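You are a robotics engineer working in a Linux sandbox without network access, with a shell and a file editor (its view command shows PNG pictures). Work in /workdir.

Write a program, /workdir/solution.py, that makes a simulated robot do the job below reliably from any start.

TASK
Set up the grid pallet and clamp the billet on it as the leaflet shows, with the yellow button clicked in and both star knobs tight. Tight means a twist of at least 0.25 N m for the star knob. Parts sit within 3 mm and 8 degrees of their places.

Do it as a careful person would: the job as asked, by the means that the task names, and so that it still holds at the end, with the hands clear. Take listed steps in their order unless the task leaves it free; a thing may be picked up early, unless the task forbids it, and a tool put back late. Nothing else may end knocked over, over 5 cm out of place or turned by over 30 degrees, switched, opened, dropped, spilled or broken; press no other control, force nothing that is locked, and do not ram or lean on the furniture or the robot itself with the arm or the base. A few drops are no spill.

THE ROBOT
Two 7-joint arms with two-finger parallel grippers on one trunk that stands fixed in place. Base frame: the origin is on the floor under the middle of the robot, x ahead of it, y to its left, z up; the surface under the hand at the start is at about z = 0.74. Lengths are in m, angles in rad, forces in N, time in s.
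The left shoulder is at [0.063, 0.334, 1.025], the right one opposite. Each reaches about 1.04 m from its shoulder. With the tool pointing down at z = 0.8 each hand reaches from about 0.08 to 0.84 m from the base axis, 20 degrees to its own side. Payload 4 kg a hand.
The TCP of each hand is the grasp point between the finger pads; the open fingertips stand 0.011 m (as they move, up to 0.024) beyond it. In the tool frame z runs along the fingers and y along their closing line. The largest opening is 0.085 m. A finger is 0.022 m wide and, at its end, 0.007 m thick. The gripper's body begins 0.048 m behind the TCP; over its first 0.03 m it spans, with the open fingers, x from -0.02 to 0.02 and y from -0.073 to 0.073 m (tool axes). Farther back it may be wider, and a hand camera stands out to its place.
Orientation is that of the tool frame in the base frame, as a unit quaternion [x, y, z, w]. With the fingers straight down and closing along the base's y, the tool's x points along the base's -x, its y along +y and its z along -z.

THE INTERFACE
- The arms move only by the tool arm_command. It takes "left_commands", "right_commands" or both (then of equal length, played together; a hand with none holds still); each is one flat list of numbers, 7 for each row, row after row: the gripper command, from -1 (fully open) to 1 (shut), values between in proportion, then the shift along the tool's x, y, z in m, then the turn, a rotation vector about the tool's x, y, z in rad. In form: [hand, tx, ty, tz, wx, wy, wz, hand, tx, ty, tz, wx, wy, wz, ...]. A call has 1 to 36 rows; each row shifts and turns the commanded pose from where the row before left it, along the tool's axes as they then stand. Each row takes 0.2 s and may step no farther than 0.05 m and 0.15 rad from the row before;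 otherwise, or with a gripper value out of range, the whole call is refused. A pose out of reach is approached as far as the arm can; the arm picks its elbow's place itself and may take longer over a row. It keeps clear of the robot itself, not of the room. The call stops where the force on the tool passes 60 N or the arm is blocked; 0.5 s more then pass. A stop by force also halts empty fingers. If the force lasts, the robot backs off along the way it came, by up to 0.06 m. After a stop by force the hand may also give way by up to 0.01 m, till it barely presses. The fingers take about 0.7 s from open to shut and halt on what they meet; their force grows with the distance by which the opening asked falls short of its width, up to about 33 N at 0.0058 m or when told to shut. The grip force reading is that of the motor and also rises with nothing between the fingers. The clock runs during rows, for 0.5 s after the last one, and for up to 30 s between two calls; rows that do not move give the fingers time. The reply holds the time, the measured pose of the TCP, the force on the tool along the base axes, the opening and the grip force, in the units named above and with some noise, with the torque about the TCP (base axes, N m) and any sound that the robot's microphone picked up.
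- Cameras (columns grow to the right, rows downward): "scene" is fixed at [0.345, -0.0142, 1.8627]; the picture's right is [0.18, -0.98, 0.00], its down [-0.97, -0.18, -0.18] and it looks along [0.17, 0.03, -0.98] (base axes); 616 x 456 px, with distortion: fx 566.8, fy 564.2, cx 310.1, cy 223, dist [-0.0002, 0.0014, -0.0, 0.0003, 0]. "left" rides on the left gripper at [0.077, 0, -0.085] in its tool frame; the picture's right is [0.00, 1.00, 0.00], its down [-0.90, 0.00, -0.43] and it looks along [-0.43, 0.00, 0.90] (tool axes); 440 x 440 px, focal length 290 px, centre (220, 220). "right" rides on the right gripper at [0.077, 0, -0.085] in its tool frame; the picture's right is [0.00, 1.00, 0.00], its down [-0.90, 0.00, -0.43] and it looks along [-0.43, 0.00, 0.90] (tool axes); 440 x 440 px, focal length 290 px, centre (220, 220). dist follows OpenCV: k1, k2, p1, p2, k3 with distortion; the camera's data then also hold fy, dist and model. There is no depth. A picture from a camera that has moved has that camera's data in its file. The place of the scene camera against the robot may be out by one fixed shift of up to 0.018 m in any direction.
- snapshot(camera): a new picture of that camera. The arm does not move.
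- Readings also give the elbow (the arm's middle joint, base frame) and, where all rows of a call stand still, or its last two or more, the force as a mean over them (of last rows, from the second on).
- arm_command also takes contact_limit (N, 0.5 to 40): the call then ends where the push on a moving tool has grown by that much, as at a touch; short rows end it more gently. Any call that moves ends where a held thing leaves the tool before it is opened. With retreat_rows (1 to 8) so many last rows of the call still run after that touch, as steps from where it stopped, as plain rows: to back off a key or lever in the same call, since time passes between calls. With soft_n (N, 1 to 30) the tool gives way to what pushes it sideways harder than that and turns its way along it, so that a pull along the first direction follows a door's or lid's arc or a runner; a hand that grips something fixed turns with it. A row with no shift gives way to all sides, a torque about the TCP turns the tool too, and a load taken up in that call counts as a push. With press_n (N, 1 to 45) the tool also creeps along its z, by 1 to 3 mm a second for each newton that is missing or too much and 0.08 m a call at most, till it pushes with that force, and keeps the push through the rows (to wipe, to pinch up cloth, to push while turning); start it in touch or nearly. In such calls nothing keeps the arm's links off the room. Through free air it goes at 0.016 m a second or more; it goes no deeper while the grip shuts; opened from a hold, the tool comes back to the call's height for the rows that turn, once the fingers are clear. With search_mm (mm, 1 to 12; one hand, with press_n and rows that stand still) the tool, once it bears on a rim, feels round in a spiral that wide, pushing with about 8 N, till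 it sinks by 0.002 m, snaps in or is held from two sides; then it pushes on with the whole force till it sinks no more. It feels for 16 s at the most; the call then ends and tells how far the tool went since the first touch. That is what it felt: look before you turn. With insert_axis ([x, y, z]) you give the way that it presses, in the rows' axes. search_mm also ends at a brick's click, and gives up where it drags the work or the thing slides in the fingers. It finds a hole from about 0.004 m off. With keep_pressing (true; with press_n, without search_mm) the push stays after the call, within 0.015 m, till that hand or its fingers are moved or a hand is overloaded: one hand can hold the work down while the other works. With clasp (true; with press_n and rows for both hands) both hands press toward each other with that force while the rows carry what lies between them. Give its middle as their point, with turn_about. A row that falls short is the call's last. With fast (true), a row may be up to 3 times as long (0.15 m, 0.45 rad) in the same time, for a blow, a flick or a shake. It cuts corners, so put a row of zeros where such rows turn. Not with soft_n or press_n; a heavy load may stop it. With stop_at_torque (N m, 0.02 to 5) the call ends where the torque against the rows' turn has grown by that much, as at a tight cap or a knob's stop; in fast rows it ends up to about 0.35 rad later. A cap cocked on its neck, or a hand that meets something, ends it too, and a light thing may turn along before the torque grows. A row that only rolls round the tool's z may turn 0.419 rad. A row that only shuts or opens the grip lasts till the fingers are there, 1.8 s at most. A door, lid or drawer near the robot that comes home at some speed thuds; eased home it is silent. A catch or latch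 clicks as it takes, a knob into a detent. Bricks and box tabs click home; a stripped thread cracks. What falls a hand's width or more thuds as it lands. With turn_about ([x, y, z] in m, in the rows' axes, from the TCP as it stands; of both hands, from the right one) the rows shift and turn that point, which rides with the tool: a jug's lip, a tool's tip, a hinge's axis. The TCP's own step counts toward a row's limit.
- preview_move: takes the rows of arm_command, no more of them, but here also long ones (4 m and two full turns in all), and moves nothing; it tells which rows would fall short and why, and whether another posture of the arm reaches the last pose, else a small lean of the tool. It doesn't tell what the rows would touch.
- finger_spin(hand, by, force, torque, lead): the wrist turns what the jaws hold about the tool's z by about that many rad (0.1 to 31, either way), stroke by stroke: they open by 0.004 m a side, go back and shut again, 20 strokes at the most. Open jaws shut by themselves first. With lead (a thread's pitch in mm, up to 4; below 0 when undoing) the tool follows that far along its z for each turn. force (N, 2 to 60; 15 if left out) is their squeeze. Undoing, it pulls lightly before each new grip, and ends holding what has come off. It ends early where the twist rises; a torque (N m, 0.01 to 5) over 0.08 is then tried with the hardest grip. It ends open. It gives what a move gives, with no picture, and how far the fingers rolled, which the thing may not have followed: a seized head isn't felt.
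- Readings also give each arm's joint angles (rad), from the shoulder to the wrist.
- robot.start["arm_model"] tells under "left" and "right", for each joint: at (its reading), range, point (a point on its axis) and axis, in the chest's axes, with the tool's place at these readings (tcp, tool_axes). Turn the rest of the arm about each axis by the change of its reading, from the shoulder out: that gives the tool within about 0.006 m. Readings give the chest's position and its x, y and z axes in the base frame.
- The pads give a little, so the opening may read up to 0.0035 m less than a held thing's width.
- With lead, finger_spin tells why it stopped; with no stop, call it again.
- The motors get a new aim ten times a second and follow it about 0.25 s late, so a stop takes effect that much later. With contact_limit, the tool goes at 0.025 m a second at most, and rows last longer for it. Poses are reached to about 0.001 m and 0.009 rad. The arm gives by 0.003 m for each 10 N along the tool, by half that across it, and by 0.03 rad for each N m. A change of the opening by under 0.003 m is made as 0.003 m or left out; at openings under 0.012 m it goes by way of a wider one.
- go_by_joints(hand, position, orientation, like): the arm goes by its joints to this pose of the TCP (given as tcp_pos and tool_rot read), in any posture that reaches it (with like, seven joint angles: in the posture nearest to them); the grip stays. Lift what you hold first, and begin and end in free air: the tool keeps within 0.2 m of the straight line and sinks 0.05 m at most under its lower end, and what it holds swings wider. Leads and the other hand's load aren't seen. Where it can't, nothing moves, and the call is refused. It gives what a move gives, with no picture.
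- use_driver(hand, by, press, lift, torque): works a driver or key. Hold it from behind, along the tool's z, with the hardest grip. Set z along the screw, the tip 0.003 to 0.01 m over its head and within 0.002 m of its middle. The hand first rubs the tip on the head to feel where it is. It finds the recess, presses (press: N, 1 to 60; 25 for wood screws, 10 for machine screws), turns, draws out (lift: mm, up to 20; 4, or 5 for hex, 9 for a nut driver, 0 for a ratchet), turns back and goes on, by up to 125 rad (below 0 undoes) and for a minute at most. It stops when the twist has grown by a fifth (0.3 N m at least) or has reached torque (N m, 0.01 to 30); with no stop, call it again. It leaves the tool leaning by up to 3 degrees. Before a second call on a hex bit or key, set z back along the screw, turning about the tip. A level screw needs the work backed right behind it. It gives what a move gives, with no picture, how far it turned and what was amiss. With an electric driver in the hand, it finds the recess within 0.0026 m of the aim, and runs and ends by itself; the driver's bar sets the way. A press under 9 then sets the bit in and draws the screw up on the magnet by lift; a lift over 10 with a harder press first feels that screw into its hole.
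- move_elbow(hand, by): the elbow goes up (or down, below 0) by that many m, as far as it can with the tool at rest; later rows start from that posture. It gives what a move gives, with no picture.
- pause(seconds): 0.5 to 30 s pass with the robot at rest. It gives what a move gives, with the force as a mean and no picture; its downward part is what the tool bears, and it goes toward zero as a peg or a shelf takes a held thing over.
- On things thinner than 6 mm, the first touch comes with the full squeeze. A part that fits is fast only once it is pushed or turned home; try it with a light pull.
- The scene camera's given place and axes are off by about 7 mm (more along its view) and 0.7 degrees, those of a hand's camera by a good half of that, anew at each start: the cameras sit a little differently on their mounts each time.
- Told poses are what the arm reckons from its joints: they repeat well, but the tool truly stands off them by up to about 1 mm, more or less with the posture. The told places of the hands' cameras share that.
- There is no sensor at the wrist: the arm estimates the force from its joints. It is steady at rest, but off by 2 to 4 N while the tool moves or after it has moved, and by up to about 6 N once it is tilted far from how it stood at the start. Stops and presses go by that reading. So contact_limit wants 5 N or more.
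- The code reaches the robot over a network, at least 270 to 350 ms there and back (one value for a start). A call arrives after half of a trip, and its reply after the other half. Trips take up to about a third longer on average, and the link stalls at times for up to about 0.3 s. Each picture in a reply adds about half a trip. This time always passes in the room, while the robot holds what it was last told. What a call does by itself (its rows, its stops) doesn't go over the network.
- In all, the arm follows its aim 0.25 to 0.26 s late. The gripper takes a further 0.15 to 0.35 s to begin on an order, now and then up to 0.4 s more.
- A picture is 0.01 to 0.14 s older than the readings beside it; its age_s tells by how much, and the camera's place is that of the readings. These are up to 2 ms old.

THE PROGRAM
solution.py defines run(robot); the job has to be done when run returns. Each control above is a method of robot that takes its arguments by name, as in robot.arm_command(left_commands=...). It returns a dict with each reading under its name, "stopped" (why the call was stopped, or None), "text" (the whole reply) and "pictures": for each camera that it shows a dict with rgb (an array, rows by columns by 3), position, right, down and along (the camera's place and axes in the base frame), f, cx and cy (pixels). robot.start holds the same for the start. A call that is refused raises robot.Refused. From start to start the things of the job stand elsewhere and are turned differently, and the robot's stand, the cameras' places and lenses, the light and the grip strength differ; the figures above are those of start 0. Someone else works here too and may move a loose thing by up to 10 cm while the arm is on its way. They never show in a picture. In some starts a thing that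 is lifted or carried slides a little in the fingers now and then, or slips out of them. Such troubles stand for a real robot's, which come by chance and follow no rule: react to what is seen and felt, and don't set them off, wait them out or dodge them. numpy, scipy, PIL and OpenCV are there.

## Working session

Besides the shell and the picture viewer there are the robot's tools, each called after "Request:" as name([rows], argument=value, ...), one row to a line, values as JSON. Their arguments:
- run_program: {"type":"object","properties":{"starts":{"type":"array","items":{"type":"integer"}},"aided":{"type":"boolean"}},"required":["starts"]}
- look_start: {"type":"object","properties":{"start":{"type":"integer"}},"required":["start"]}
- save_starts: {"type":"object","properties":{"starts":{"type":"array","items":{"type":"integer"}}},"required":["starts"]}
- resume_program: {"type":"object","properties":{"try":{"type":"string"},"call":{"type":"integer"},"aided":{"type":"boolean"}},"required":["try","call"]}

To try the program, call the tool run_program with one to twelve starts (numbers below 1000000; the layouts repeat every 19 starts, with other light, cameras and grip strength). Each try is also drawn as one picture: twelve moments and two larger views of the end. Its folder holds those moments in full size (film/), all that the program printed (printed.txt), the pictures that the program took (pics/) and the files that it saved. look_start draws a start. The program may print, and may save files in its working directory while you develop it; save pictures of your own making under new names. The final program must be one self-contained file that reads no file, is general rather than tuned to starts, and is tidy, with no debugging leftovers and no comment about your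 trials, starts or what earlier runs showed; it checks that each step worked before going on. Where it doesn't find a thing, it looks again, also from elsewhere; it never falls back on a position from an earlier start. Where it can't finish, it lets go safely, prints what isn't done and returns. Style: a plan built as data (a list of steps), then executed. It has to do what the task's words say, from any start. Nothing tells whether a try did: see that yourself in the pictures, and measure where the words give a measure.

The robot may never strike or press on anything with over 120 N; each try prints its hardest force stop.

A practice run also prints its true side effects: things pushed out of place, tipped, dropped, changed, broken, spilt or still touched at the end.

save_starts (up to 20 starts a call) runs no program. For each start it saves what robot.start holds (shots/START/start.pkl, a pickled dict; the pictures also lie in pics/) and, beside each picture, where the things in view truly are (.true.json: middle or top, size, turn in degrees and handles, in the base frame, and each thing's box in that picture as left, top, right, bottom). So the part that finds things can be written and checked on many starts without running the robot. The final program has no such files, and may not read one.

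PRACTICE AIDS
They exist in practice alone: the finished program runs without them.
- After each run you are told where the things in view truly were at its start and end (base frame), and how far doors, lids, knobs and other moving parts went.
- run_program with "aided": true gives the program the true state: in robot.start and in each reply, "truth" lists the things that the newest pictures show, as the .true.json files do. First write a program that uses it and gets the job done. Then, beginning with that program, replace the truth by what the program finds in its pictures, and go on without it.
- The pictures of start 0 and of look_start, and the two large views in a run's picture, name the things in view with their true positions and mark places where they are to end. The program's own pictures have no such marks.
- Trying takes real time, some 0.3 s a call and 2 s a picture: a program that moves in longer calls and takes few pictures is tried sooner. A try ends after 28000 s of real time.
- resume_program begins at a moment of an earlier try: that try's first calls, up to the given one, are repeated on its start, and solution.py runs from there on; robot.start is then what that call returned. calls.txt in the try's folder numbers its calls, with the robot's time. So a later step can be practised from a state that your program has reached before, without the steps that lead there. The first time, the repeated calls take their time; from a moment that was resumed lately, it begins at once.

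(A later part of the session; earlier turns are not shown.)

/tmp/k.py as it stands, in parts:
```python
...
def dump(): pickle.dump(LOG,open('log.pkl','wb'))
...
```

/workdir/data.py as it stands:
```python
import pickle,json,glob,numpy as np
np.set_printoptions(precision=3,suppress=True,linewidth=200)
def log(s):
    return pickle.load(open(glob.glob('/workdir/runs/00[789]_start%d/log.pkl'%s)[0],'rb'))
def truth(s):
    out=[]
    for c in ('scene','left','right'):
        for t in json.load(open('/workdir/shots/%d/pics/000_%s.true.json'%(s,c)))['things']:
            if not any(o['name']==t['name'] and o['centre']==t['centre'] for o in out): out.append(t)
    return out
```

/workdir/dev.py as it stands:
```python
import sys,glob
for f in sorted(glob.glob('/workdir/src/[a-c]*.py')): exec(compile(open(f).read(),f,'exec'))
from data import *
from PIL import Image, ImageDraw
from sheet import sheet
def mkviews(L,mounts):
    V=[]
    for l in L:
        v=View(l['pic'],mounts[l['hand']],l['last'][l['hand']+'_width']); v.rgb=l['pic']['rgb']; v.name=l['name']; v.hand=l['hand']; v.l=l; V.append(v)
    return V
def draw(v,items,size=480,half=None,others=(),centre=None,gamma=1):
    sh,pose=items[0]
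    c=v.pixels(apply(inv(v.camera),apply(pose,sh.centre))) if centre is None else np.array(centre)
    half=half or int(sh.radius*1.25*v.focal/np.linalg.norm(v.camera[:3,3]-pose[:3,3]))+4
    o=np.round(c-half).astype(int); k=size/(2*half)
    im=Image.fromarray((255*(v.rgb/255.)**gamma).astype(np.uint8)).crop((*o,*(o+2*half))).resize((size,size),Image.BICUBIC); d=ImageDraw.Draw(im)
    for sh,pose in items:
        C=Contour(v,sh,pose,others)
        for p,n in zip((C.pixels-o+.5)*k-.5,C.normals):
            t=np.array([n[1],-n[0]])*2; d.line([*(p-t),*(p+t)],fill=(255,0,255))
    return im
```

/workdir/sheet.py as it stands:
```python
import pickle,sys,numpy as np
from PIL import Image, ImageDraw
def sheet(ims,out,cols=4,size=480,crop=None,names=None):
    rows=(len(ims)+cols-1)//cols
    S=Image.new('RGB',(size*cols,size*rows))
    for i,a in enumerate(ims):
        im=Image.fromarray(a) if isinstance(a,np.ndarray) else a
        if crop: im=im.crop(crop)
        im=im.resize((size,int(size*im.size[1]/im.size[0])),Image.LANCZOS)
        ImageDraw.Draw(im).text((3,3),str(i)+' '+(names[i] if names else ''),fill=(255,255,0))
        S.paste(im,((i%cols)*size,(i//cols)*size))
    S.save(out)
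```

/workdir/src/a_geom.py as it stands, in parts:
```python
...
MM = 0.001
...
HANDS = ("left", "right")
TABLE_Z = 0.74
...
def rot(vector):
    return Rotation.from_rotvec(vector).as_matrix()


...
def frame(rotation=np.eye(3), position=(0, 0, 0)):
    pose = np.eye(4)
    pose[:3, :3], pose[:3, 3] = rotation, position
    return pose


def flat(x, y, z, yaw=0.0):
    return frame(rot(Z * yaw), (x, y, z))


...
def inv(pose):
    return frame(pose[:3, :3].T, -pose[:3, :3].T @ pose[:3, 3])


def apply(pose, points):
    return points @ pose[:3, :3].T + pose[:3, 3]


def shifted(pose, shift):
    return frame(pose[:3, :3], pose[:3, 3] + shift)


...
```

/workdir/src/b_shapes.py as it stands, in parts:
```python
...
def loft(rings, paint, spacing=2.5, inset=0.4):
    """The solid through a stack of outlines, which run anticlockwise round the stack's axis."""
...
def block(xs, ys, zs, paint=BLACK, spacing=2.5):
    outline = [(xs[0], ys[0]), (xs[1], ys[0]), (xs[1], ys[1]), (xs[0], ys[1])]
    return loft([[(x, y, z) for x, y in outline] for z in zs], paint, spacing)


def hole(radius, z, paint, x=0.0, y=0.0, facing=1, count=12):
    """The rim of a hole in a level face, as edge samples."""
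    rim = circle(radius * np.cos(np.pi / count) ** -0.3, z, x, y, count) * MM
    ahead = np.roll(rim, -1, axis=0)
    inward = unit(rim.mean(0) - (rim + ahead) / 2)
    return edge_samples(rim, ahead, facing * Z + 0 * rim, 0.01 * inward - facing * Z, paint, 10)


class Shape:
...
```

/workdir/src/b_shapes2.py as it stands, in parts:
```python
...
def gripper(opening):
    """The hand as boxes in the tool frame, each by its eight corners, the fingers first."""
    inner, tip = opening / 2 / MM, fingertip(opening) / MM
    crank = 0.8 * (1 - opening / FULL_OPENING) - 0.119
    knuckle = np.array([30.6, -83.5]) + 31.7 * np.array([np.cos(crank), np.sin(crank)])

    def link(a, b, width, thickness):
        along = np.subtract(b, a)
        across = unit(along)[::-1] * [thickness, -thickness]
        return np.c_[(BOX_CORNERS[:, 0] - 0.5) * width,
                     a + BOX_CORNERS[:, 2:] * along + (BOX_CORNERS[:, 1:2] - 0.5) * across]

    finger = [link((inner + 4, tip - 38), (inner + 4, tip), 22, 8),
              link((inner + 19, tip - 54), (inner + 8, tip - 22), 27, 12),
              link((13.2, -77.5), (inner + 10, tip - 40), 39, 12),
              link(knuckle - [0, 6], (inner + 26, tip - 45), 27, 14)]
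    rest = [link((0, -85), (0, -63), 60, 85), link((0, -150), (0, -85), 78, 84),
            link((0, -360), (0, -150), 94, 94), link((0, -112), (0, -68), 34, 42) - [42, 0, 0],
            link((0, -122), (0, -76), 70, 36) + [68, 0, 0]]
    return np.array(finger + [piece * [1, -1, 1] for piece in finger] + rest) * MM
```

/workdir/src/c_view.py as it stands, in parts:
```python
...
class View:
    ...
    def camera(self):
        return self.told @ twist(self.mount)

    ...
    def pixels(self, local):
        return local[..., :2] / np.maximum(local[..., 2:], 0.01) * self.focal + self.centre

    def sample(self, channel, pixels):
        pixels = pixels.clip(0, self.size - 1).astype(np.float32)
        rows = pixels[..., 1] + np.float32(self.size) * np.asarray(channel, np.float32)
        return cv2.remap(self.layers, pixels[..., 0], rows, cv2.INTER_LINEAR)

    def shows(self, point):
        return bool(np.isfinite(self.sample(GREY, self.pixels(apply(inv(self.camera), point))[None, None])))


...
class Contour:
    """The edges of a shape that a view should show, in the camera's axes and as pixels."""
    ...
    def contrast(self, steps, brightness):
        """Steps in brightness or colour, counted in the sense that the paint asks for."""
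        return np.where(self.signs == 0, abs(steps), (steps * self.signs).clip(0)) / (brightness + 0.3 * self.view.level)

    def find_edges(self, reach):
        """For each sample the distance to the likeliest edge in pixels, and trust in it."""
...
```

View /workdir/v/a.png

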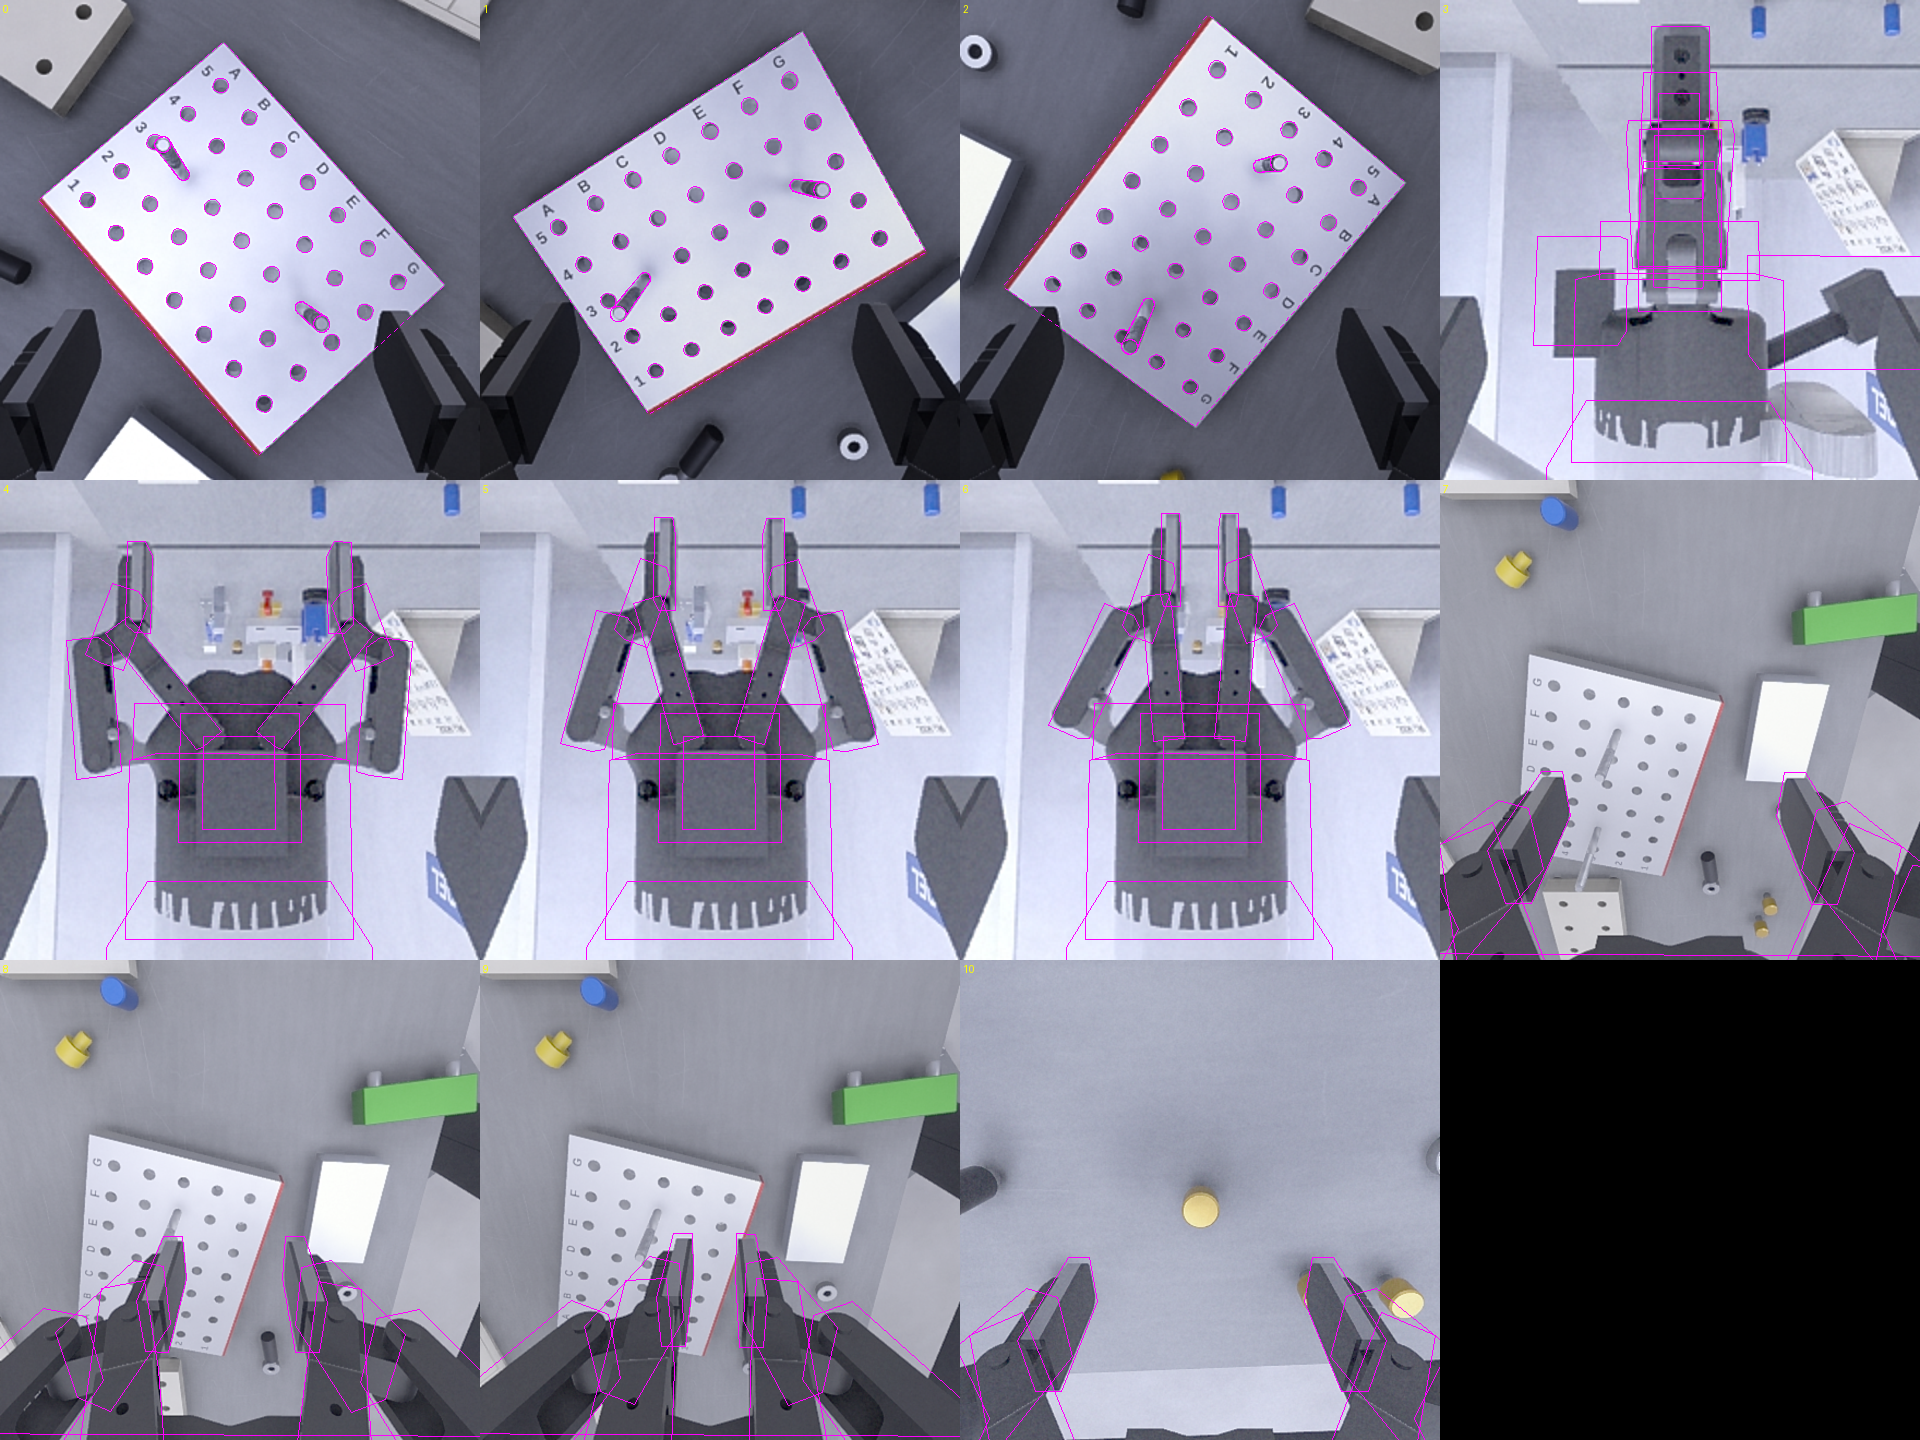

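```bash
cd /workdir; python3 - <<'E'
s=open('src/b_shapes2.py').read()
a=s.index('    finger = [link'); 
s=s[:a]+'''    finger = [link((inner + 3.75, tip - 38), (inner + 3.75, tip), 22, 7.5),
              link((inner + 19, tip - 50), (inner + 7, tip - 8), 20, 13),
              link((13.2, -77.5), (inner + 10, tip - 40), 39, 12),
              link(knuckle - [0, 6], (inner + 25, tip - 43), 27, 14)]
    rest = [link((0, -78), (0, -48), 40, 56), link((0, -150), (0, -78), 76, 82),
            link((0, -360), (0, -150), 90, 90), link((0, -118), (0, -72), 30, 42) - [41, 0, 0],
            link((0, -124), (0, -76), 66, 34) + [68, 0, 0]]
    return np.array(finger + [piece * [1, -1, 1] for piece in finger] + rest) * MM
'''
open('src/b_shapes2.py','w').write(s)
E
cat > dims.py <<'E'
def pegged(paint,pp):
    def f(r=9,h=11,c0=0.5,c1=1,pr=5,pl=12,pc=1): return Shape([rod(r,0,h,paint,(c0,c1)),rod(pr,-pl,0,pp,(pc,0))])
    return f
def pallet(hx=112,y0=-85,y1=82,t=25,hr=5.2,sr=4,sh=71):
    return Shape([block((-hx,hx),(y0,y1),(-t,0),METAL,6),rod(sr,0,sh,METAL,x=-60),rod(sr,0,sh,METAL,x=60)],
       [hole(hr,0,BRIGHT,30*i,30*j) for i in range(-3,4) for j in range(-2,3) if (abs(i),j)!=(2,0)])
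def jaw(hx=42,y0=-10.5,y1=19.5,h=27,lx=40,ly=22.5,lz0=14,lz1=26,pr=5,pl=12,px=30):
    return Shape([block((-hx,hx),(y0,y1),(0,h),(GREEN,1)),block((-lx,lx),(y1,ly),(lz0,lz1),METAL)]+[rod(pr,-pl,0,METAL,(1,0),x=x) for x in(-px,px)])
def strap(x0=-42,x1=34,w=12,h=14,cx=22,nz=6,hr=5):
    prof=[(x0,0),(x1,0),(x1,nz),(cx,h),(x0,h)]
    return Shape([loft([[(x,y,z) for x,z in prof] for y in (w,-w)],BLACK)],[hole(hr,h,METAL),hole(hr,0,METAL,facing=-1)])
def washer(r=11,h=9,hr=5): return Shape([rod(r,0,h,METAL)],[hole(hr,h,BRIGHT),hole(hr,0,BRIGHT,facing=-1)])
def billet(a=51.5,b=29,h=24): return Shape([block((-a,a),(-b,b),(0,h),METAL,4)])
def knob(r=19.5,a=1.5,z0=8,h=24,hub=11,hr=4.5):
    t=np.arange(48)*np.pi/24; R=r+a*np.cos(6*t)
    return Shape([loft([np.c_[R*np.cos(t),R*np.sin(t),0*t+z] for z in (z0,h)],(RED,1),inset=2.5),rod(hub,0,z0,BLACK)],[hole(hr,h,(RED,1))])
def rack6(a=70,b=45,z0=3,h=28,px=47,py=22,hr=5.2): return Shape([block((-a,a),(-b,b),(z0,h),METAL,5)],[hole(hr,h,BRIGHT,i*px,j*py) for i in(-1,0,1) for j in(-1,1)])
def rack2(a=50,b=30,z0=3,h=28,px=30,py=0,hr=5.2): return Shape([block((-a,a),(-b,b),(z0,h),METAL,5)],[hole(hr,h,BRIGHT,i*px,py) for i in(-1,1)])
def leaflet(w=210,l=320,lean=30):
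    s,c=l*np.sin(np.radians(lean)),l*np.cos(np.radians(lean))
    return Shape([loft([[(x,y,z) for x,z in [(0,0),(3,0),(s+3,c),(s,c)]] for y in (w,-w)],BRIGHT,8)])
import inspect
def fitdims(f,free,inst,iters=7,**p0):
    p={k:v.default for k,v in inspect.signature(f).parameters.items()}; p.update(p0); inst=[list(i) for i in inst]
    for it in range(iters):
        sh=f(**p); D=[]
        for k in free:
            e=f(**{**p,k:p[k]-1e-4}).edges
            if len(e)!=len(sh.edges): e=f(**{**p,k:p[k]+1e-4}).edges; D.append((e-sh.edges)[:,:3]/1e-4)
            else: D.append((sh.edges-e)[:,:3]/1e-4)
        D=np.stack(D,-1); N=np.eye(len(free))*0.3; g=np.zeros(len(free)); reach=[5,4,3,2,2,1.5,1.5,1.5,1.5,1.5][it]; S=[]
        for I in inst:
            pose,views,fr=I; pose,s=fit(sh,pose,views,fr,(reach,reach)); I[0]=pose; S.append(s); n=len(fr)
            A=np.zeros((n+len(free),)*2); A[:n,:n]=np.eye(n); b=np.zeros(len(A))
            for v in views:
                C=Contour(v,sh,pose)
                if not len(C.index): continue
                d,t=C.find_edges(reach); ac=C.across@v.camera[:3,:3].T
                J=np.c_[np.c_[ac,np.cross(apply(v.camera,C.points)-apply(pose,sh.centre),ac)]@fr.T,np.einsum('ni,nik->nk',ac@pose[:3,:3],D[C.index])]*C.gain[:,None]
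                w=C.weights*t/(1+(2.5*d/reach)**2); A+=J.T@(J*w[:,None]); b+=J.T@(w*d)
            K=A[n:,:n]@np.linalg.inv(A[:n,:n]); N+=A[n:,n:]-K@A[:n,n:]; g+=b[n:]-K@b[:n]
        for k,x in zip(free,np.linalg.solve(N,g)): p[k]+=x
    sd=np.sqrt(np.diag(np.linalg.inv(N)))*0.5
    print(f.__name__,' '.join('%s=%.2f(%.2f)'%(k,p[k],e) for k,e in zip(free,sd)),'support',np.round(S,2))
    return f(**p),inst
E
cat > src/c_view2.py <<'E'


def resting(shape, rotation, x, y, floor):
    """The pose of a shape with its centre over (x, y) and its lowest point on a floor."""
    centre = rotation @ shape.centre
    return frame(rotation, (x - centre[0], y - centre[1], floor - (shape.corners @ rotation[2]).min()))


def search(shape, poses, views, radius, others=()):
    """Tries each pose at all places within a radius and fits the best; gives pose and support."""
    step = max(2 * MM, shape.radius / 28)
    ticks = np.arange(-(radius // step), radius // step + 1) * step
    shifts = np.array([(x, y, 0) for x in ticks for y in ticks if np.hypot(x, y) <= radius])
    ranked = []
    for pose in poses:
        found, total = np.zeros(len(shifts)), np.full(len(shifts), 15.0)
        for view in views:
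            contour = Contour(view, shape, pose, others)
            if not len(contour.index):
                continue
            middle = apply(inv(view.camera), apply(pose, shape.centre))
            moves = view.pixels(middle + shifts @ view.camera[:3, :3]) - view.pixels(middle)
            places = contour.pixels[:, None].astype(np.float32) + moves.astype(np.float32)
            width = (contour.normals * max(1.5, 0.8 * step * view.focal / max(middle[2], 0.05)))[:, None]
            steps = view.sample(contour.channels, places - width) - view.sample(contour.channels, places + width)
            strength = contour.contrast(steps, view.sample(GREY, places))
            found += contour.weights @ np.nan_to_num(strength / (strength + 0.15))
            total += contour.weights @ np.isfinite(strength)
        best = np.argmax(found / total)
        ranked.append((found[best] / total[best], shifted(pose, shifts[best])))
    ranked.sort(key=lambda entry: -entry[0])
    reaches = np.array([3, 2.2, 1.6, 1.2]) * (step / (2 * MM)) ** np.array([1, 0.7, 0.3, 0])
    return max((fit(shape, pose, views, SLIDE, reaches, others) for _, pose in ranked[:5]), key=lambda entry: entry[1])
E
cat > cal.py <<'E'
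from dev import *
exec(open('dims.py').read())
R={}; inst=[]
P=pallet()
for s in range(19):
    L=log(s); M={h:np.zeros(6) for h in HANDS}; V=mkviews(L,M); t=[t for t in truth(s) if t['name']=='grid pallet'][0]
    pose=flat(*t['centre'][:2],0.765,np.radians(t['yaw'])); pose=pose@flat(0,0.0015,0); o=[]
    for h in HANDS:
        vs=[v for v in V if v.hand==h and v.shows(pose[:3,3]) and v.name in('survey','pallet')]
        p,sc=fit(P,pose,vs,FREE*[1,1,1,.01,.01,1],(10,8,6,4,3,2,1.5,1.5),mount=M[h]); o.append('%s %d %s %.2f %s'%(h[0],len(vs),((p-pose)[:3,3]*1000).round(1),sc,(M[h]*1000).round(1)))
        if s%3==0: inst.append((p,vs,FREE))
    print(s,' | '.join(o)); R[s]=M
pickle.dump(R,open('mounts.pkl','wb'))
fitdims(pallet,['hx','y0','y1','t','hr','sr','sh'],inst)
E
time python3 cal.py
```

```text
0 l 7 [ 0.3  0.5 -0.2] 0.84 [-0.6 -4.3 -5.7 -3.2 -0.5  1.6] | r 6 [-1.7  0.7  0.2] 0.85 [ 2.2 -1.2 -6.4  5.9 -0.6 -4.4]
1 l 2 [-3.8  0.3 -0.8] 0.81 [ 0.   2.8 -1.  -7.8 -8.1 -2.6] | r 3 [-9.7 -0.2  2.8] 0.73 [ -0.2   9.5   3.4 -15.3   2.5  -2.1]
2 l 3 [ 0.5  0.7 -0.5] 0.79 [ 0.1 -3.4  2.8  7.3 -4.1 -0.4] | r 3 [-6.6 -1.4 -0.7] 0.79 [ -0.3   2.4 -11.5  -9.4  -6.8   1.6]
3 l 2 [-1.3 -2.3  1.8] 0.79 [ -0.4   0.9 -10.7   2.6  -0.1 -10.7] | r 3 [10.1 -0.8 -6.1] 0.79 [ -0.1 -12.9   5.6   4.5  -2.8   4.5]
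4 l 1 [ 8.1  7.4 -7.1] 0.65 [  1.    1.4  -4.6  16.9 -36.1   0.2] | r 2 [2.3 3.3 5.4] 0.83 [ 0.6  0.2  3.4 -3.8  1.6 -1.4]
5 l 6 [-0.2 -0.2 -0.2] 0.84 [-0.1  2.3 -0.9 -5.3  2.8  2.5] | r 7 [-0.5 -1.6 -0.1] 0.84 [ 3.  -0.9  3.4  0.1  2.6  1.6]
6 l 6 [1.4 0.7 0.3] 0.84 [ 4.6  1.4 -1.8 -3.5 -1.   6.7] | r 7 [ 1.8  0.8 -1. ] 0.82 [-3.4  2.1 -3.2  4.1 -4.2 -6.1]
7 l 8 [0.4 0.  0.9] 0.74 [ 3.2 -2.7 -0.7  0.4  1.1  6.4] | r 7 [-0.1  1.4 -0.6] 0.86 [ 1.4 -1.6  7.1 -6.5 -2.4  5.1]
8 l 7 [-0.8  1.2 -2. ] 0.81 [-0.4 -1.6  1.7  1.  -7.9  3.8] | r 6 [0.2 0.  0.5] 0.82 [-0.5 -3.9  1.1  2.8 -0.7 -1.7]
9 l 5 [-0.4 -0.3 -0.2] 0.88 [ 3.3 -1.7  7.  -2.2 -6.5 -1.2] | r 6 [ 0.9 -0.2 -1. ] 0.84 [-1.1 -0.   0.  -4.6  4.5 -2.4]
10 l 6 [ 0.1 -0.7 -0.2] 0.85 [-2.8 -1.  -2.2  1.4  0.1  0. ] | r 7 [-0.3  0.5 -0.3] 0.78 [ 1.3 -4.  -4.8 -1.4  4.1  4.1]
11 l 7 [0.5 0.5 0.2] 0.84 [-5.2  4.4 -2.1 -8.8  9.3 -0.1] | r 6 [-0.4 -0.4 -1.2] 0.84 [-3.1 -0.6 -2.7  0.3  6.3  4.4]
12 l 5 [-0.1 -0.3 -0.5] 0.78 [-0.2 -1.  -2.9 -2.3  7.1 -2.3] | r 6 [-0.9 -1.9  1.9] 0.79 [ -0.1   0.8  -2.   -3.6 -11.5   5.2]
13 l 7 [0.3 0.1 0.2] 0.80 [ 1.6 -0.5 -4.5 -9.2  1.5 -0. ] | r 8 [-0.5 -0.7 -0.6] 0.83 [ 1.9  3.2 -1.7 -6.8 -0.7  3.4]
14 l 5 [ 0.   1.3 -1.9] 0.84 [-2.5  1.4  7.6 -2.8  4.8 15.4] | r 8 [ 0.6  1.3 -1.2] 0.83 [ 0.   6.7  2.7  0.9  4.8 -2.4]
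15 l 5 [ 0.3 -0.6 -0.6] 0.78 [  2.    3.4  -0.7 -10.5  -6.3  -0.9] | r 6 [ 1.   0.1 -0.6] 0.86 [-0.6 -1.   1.3  1.3  0.3  8. ]
16 l 5 [-0.8  0.1 -0.2] 0.86 [ 0.5  0.4 -3.7  1.4  6.5  2.6] | r 7 [ 0.1 -1.4 -1.7] 0.82 [ 1.7  5.7  2.9  6.8 -1.  -4.2]
17 l 6 [ 0.1  0.5 -0.9] 0.83 [-5.2  1.  -4.2 -2.4  8.1  2. ] | r 8 [ 1.  -0.2 -1.6] 0.70 [-1.3  4.6  1.3  5.4  7.4 -4.7]
18 l 8 [ 0.3 -0.2  0.4] 0.82 [ 1.2 -1.   1.8 -3.3  2.1 -7.8] | r 8 [-0.6  1.2  0.3] 0.84 [ 0.   2.   4.2 -2.6 -5.8 -5.6]
pallet hx=112.19(0.00) y0=-82.22(0.01) y1=82.27(0.01) t=0.77(0.06) hr=5.11(0.00) sr=3.84(0.01) sh=70.29(0.04) support [0.93 0.93 0.86 0.85 0.91 0.92 0.94 0.91 0.89 0.87 0.88 0.93 0.92 0.93]
real	0m13.442s
user	0m13.075s
sys	0m0.468s
```

```bash
cd /workdir; cat > fd.py <<'E'
from dev import *
exec(open('dims.py').read())
MO=pickle.load(open('mounts.pkl','rb'))
VS={s:mkviews(log(s),MO[s]) for s in [0]+list(range(5,19))}
def near(s,p,d=0.26): return [v for v in VS[s] if v.shows(np.array(p)) and np.linalg.norm(v.camera[:3,3]-p)<d]
def inst(sh,name,rots,yaws,tilt=None,d=0.26,minv=1,at=None,mins=0.6,rad=0.008):
    out=[]
    for s in VS:
        for t in (truth(s) if at is None else [dict(name=name,centre=c,tilt=0) for s_,c in at if s_==s]):
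            if t['name']!=name or (tilt is not None and abs(t['tilt']-tilt)>2): continue
            vs=near(s,t['centre'],d)
            if len(vs)<minv: continue
            vs=vs+[v for v in near(s,t['centre'],0.45) if v not in vs and v.hand==vs[0].hand][:3]
            ys=yaws if not callable(yaws) else yaws(t)
            p,sc=search(sh,[resting(sh,rot(Z*y)@r,*t['centre'][:2],TABLE_Z) for r in rots for y in ys],vs,rad)
            if sc>mins: out.append((p,vs,SLIDE))
    return out[:14]
I=np.eye(3); ims=[]
def show(sh,ins,k=2):
    c=sorted([(np.linalg.norm(v.camera[:3,3]-p[:3,3])+0.1*v.camera[2,2]**2,id(v),v,p) for p,vs,_ in ins for v in vs],key=lambda x:x[:2])
    for _,_,v,p in c[:k]: ims.append(draw(v,[(sh,p)],size=400,gamma=0.7))
ty=lambda t:np.radians(t['yaw'])+np.arange(4)*np.pi/2
A=np.arange(24)*np.pi/12
w=sys.argv[1:]
if 'a' in w:
  f=pegged((YELLOW,1),METAL); show(*fitdims(f,['r','h','c1','pr','pl'],inst(f(),'rest pad',[I],[0],0)))
  f=pegged((BLUE,1),METAL); show(*fitdims(f,['r','h','c1','pr','pl'],inst(f(8,29),'stop pin',[I],[0],0),r=8,h=29))
  f=pegged(BLACK,METAL); show(*fitdims(f,['r','h','c1','pr','pl','pc'],inst(f(9,35),'heel post',[I],[0],0)[:8]+inst(f(9,35),'heel post',[rot(Y*np.pi/2)],A,90),r=9,h=35),1)
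  show(*fitdims(f,['r','h','c1','pr','pl','pc'],inst(f(9,35),'heel post',[rot(Y*np.pi/2)],A,90),r=9,h=35),2)
  f=pegged((YELLOW,1),(YELLOW,1)); show(*fitdims(f,['r','h','c0','c1','pr','pl','pc'],inst(f(10,15),'b',[rot(Y*np.pi/2)],A,at=[(0,[0.615,-0.18,0.75])],rad=0.03,mins=.3),r=10,h=15),3)
  show(*fitdims(washer,['r','h','hr'],inst(washer(),'thick washer',[I],[0],0)))
  show(*fitdims(strap,['x0','x1','w','h','cx','nz','hr'],inst(strap(),'strap clamp',[I],ty,0)),4)
  show(*fitdims(billet,['a','b','h'],inst(billet(),'aluminium billet',[I],ty,0)),1)
  show(*fitdims(knob,['r','a','z0','h','hub','hr'],inst(knob(),'k',[I],A[:6]*2/3,at=[(0,[0.345,-0.345,0.75])],rad=0.03,mins=.3)),3)
if 'j' in w:
  ins=inst(jaw(),'side jaw',[rot(X*-np.radians(78))],ty,78,minv=2)
  ins=[(p,v,FREE*[1,1,.02,1,1,1]) for p,v,_ in ins]
  sh,ins=fitdims(jaw,['hx','y0','y1','h','lx','ly','lz0','lz1','pr','pl','px'],ins); show(sh,ins,6); print([round(np.degrees(np.arccos(p[2,2])),1) for p,_,_ in ins],[round((apply(p,sh.corners)[:,2].min()-.74)*1000,1) for p,_,_ in ins])
  for tl,a in((8,8),(8,-8),(34,-34),(90,90)):
     i2=inst(sh,'side jaw',[rot(X*np.radians(a))],ty,tl,mins=0); i2=[(*fit(sh,p,v,FREE),v) for p,v,_ in i2]; print(a,[(s,p[2]) for p,s,v in i2]); 
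     if a!=-8: show(sh,[(p,v,0) for p,s,v in i2],2)
sheet(ims,'v/a.png',5 if 'a' in w else 4,400)
E
time python3 fd.py a
```

```text
f r=8.57(0.02) h=11.17(0.65) c1=0.83(0.65) pr=8.55(0.04) pl=3.43(0.15) support [0.66 0.58 0.59 0.63]
f r=7.72(0.01) h=29.90(0.18) c1=2.29(0.20) pr=5.54(0.05) pl=10.96(0.11) support [0.67 0.77 0.82 0.71 0.73 0.71 0.82 0.68 0.69 0.68 0.68 0.82 0.69 0.73]
f r=8.82(0.01) h=35.87(0.06) c1=1.52(0.06) pr=4.44(0.06) pl=11.01(0.09) pc=-0.29(0.09) support [0.71 0.83 0.68 0.78 0.85 0.8  0.82 0.84 0.71 0.74]
f r=8.57(0.01) h=36.12(0.06) c1=0.26(0.09) pr=4.40(0.04) pl=10.88(0.11) pc=2.02(0.16) support [0.78 0.77]
f r=9.81(0.03) h=14.79(0.12) c0=0.59(0.16) c1=1.61(0.14) pr=4.80(0.04) pl=11.02(0.13) pc=1.89(0.15) support [0.71]
washer r=10.66(0.01) h=8.29(0.02) hr=4.69(0.01) support [0.84 0.75 0.67 0.76 0.75 0.77 0.81 0.77 0.85 0.87 0.85 0.85 0.84 0.81]
strap x0=-42.00(0.02) x1=33.89(0.02) w=12.01(0.01) h=12.78(0.02) cx=21.33(0.10) nz=5.28(0.06) hr=4.88(0.01) support [0.77 0.8  0.82 0.73 0.76 0.75 0.78 0.79 0.78 0.83 0.85 0.87 0.76 0.77]
billet a=51.24(0.01) b=28.84(0.01) h=22.37(0.03) support [0.77 0.94 0.75 0.87 0.75 0.86 0.54 0.87]
knob r=19.50(0.91) a=1.50(0.91) z0=8.00(0.91) h=24.00(0.91) hub=11.00(0.91) hr=4.50(0.91) support []
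real	0m16.503s
user	0m15.021s
sys	0m1.658s
```

View /workdir/v/a.png

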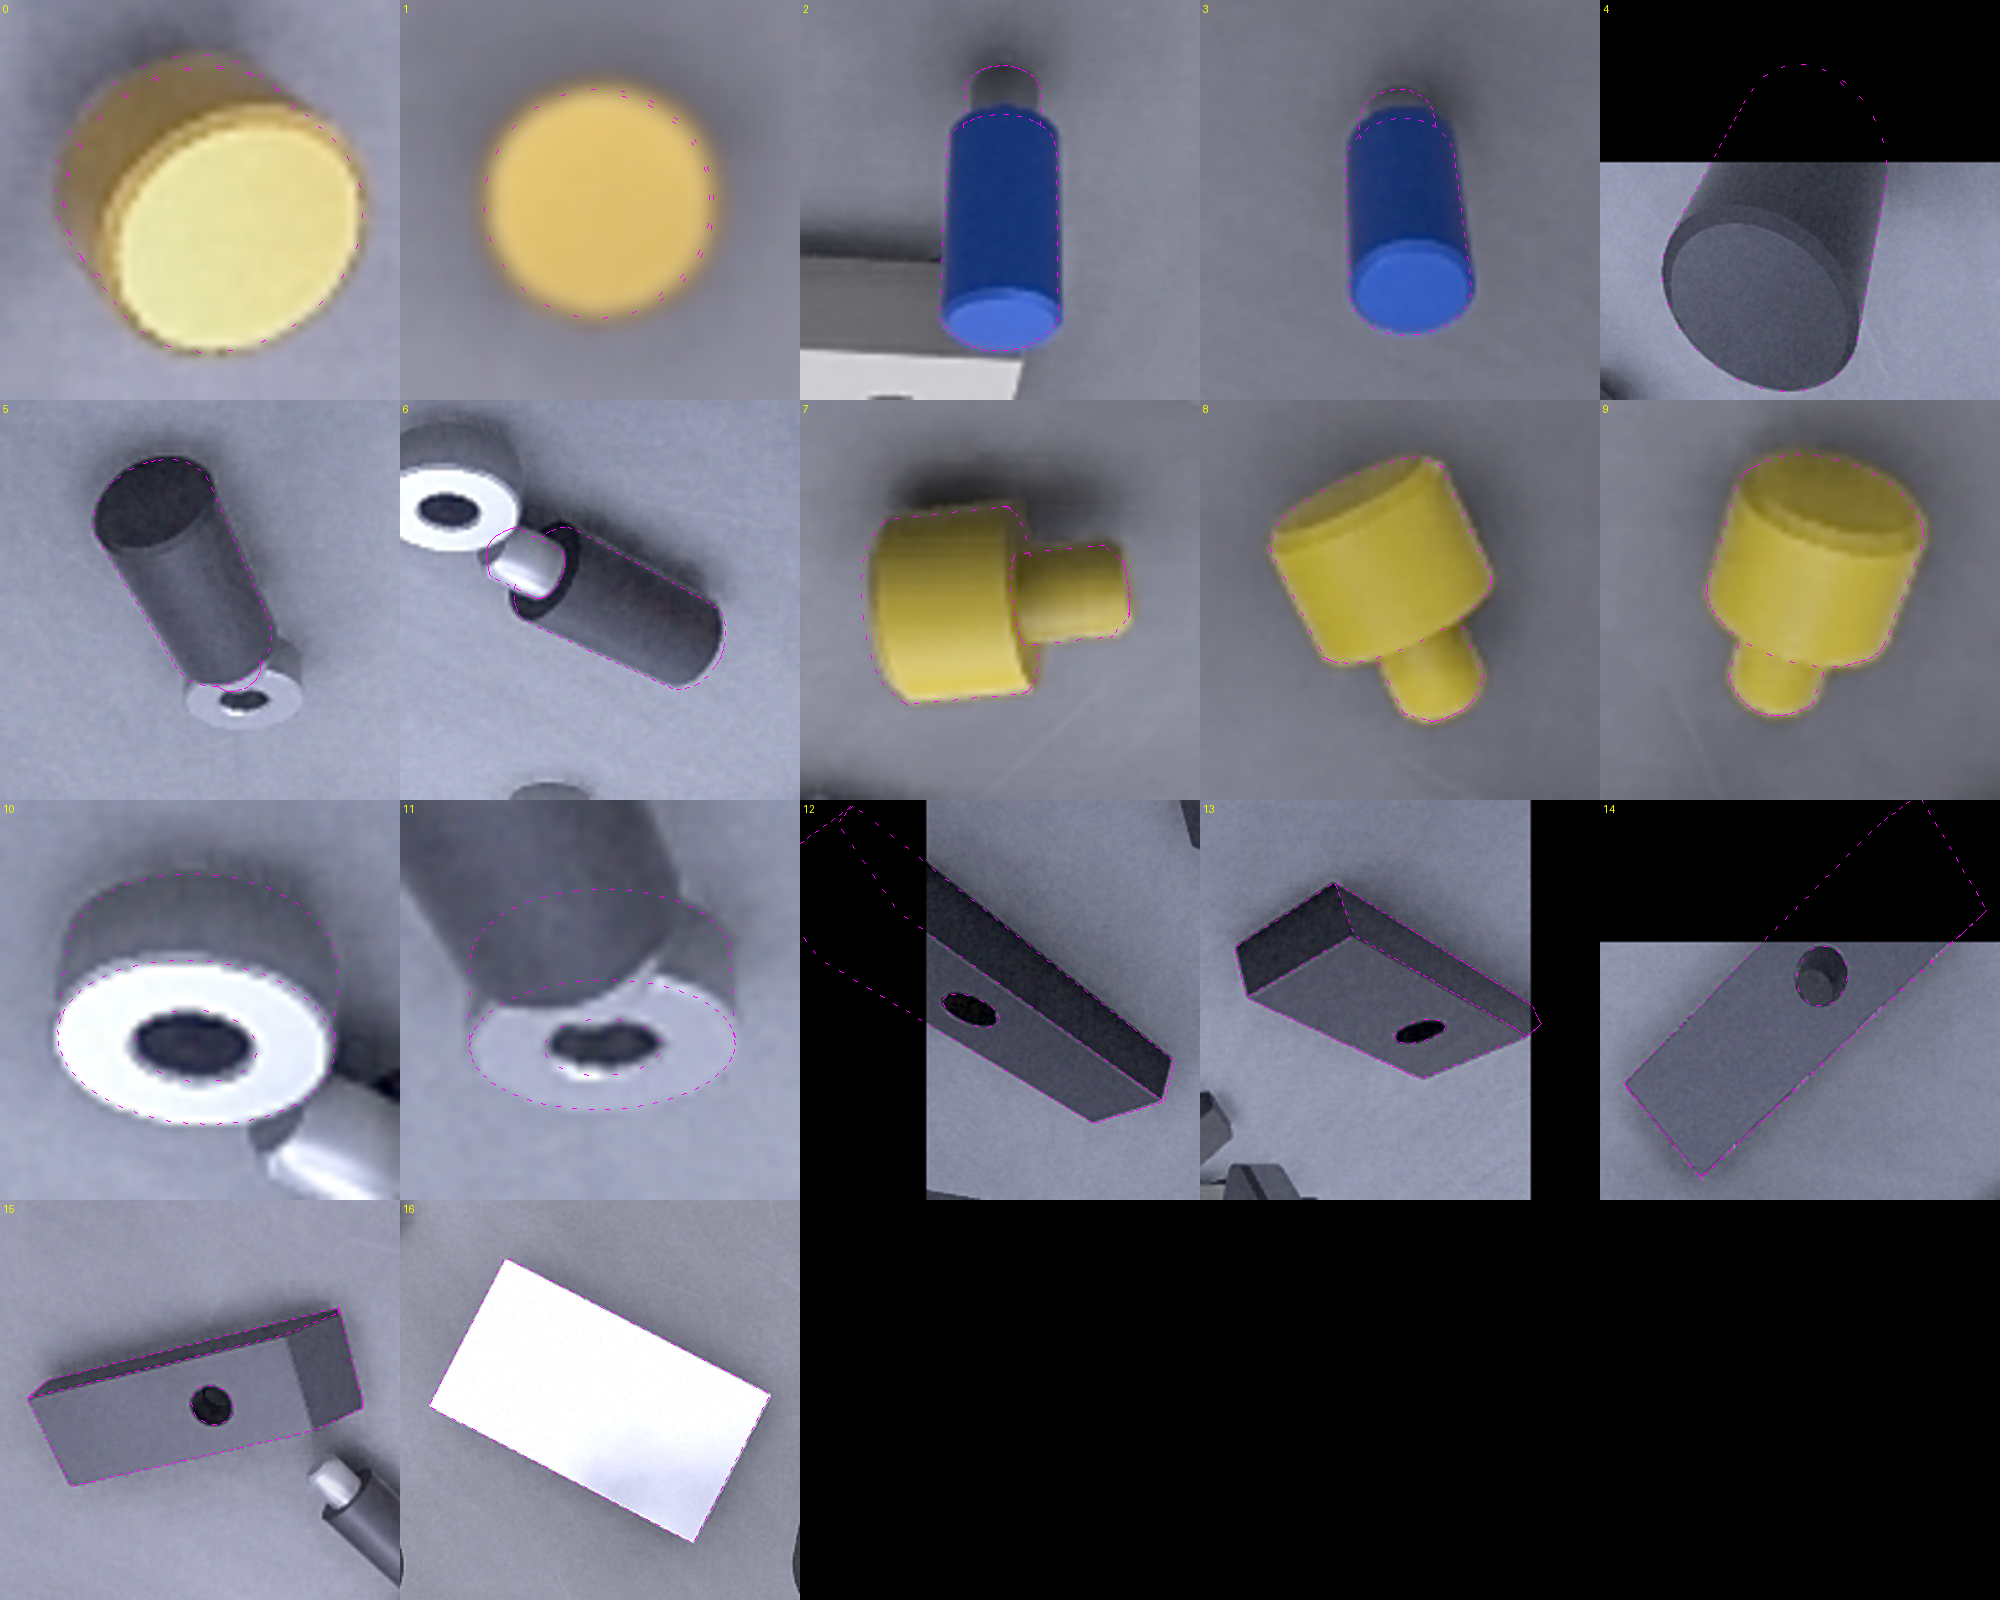

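```bash
cd /workdir; sed -i 's/pr=5,pl=12,px=30/pr=4.8,pl=11,px=30/; s/y1=19.5,h=27/y1=19.5,h=28/' dims.py; python3 - <<'E'
s=open('/workdir/fd.py').read()
s=s.replace("sheet(ims,'v/a.png'","""if 'k' in w:
  vs=VS[0][25:28]; best=max([(*search(knob(h=h),[resting(knob(h=h),rot(Z*y),0.345,-0.345,.74) for y in A[:6]*2/3],vs,0.02),h) for h in range(16,42,3)],key=lambda x:x[1]); print(best[1:])
  show(*fitdims(knob,['r','a','z0','h','hr'],[(best[0],vs,SLIDE)],h=best[2]),3)
sheet(ims,'v/a.png'""")
open('/workdir/fd.py','w').write(s)
E
time python3 fd.py j k
```

```text
jaw hx=41.65(0.03) y0=-10.29(0.08) y1=18.05(0.08) h=27.29(0.04) lx=42.25(0.08) ly=16.42(0.77) lz0=11.75(0.66) lz1=27.54(0.05) pr=4.04(0.05) pl=11.64(0.07) px=29.88(0.05) support [0.76]
[np.float64(78.0)] [np.float64(0.8)]
8 []
-8 []
-34 [(np.float64(0.7331338826538659), array([-0.001, -0.594,  0.804,  0.75 ]))]
90 []
(np.float64(0.2958855568596148), 19)
knob r=17.44(0.02) a=1.48(0.02) z0=6.33(0.04) h=20.84(0.03) hr=4.26(0.03) support [0.7]
real	0m11.964s
user	0m10.460s
sys	0m1.572s
```

View /workdir/v/a.png

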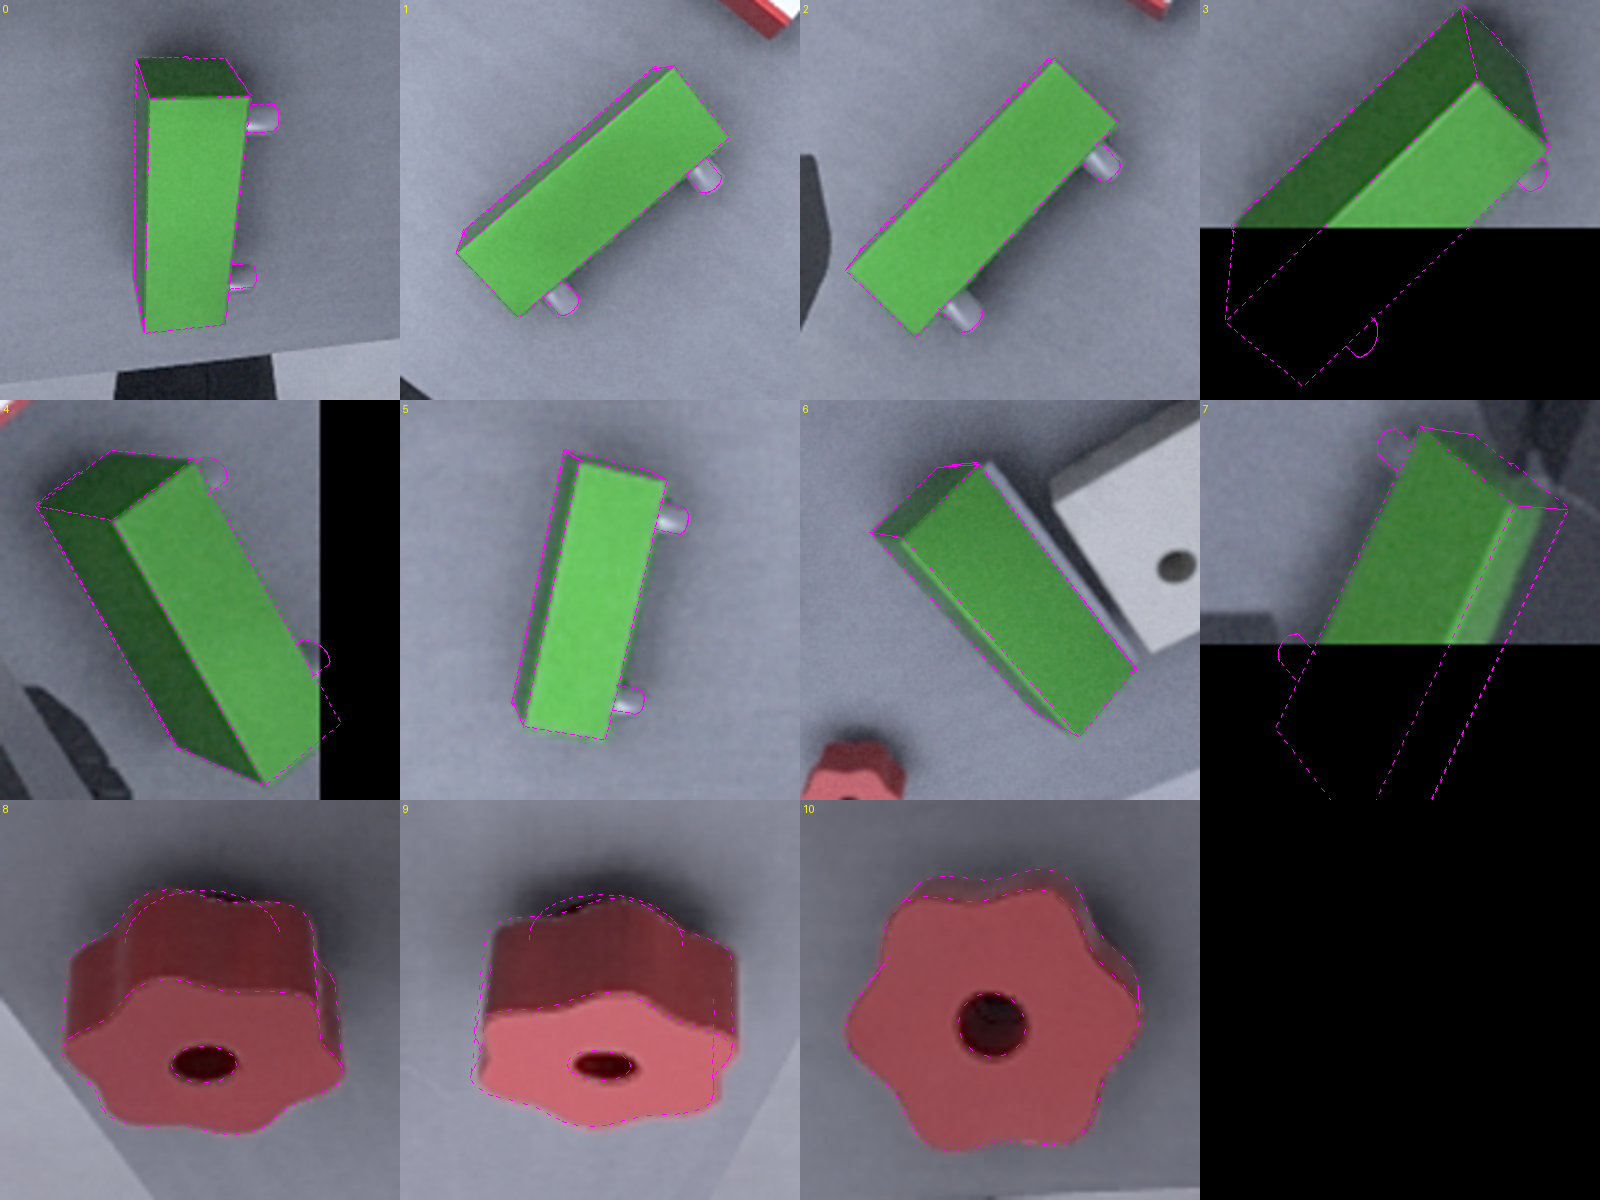

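```bash
cd /workdir; cat > t2.py <<'E'
from dev import *
exec(open('dims.py').read())
MO=pickle.load(open('mounts.pkl','rb')); ims=[]
for s,k in ((4,2),(5,4),(10,3),(0,1)):
    V=mkviews(log(s),MO[s] if s!=4 else {h:np.zeros(6) for h in HANDS}); c=np.array([t for t in truth(s) if t['name']=='side jaw'][0]['centre'])
    vs=sorted([v for v in V if v.shows(c)],key=lambda v:np.linalg.norm(v.camera[:3,3]-c))[:k] if s else [V[17]]
    for v in vs:
        p=v.pixels(apply(inv(v.camera),c)); h=int(0.055*290/np.linalg.norm(v.camera[:3,3]-c))
        ims.append(Image.fromarray((255*(v.rgb/255.)**.7).astype(np.uint8)).crop((*(p-h).astype(int),*(p+h).astype(int))).resize((400,400),Image.BICUBIC))
sheet(ims,'v/a.png',5,400)
E
python3 t2.py
```

```text
(no output)
```

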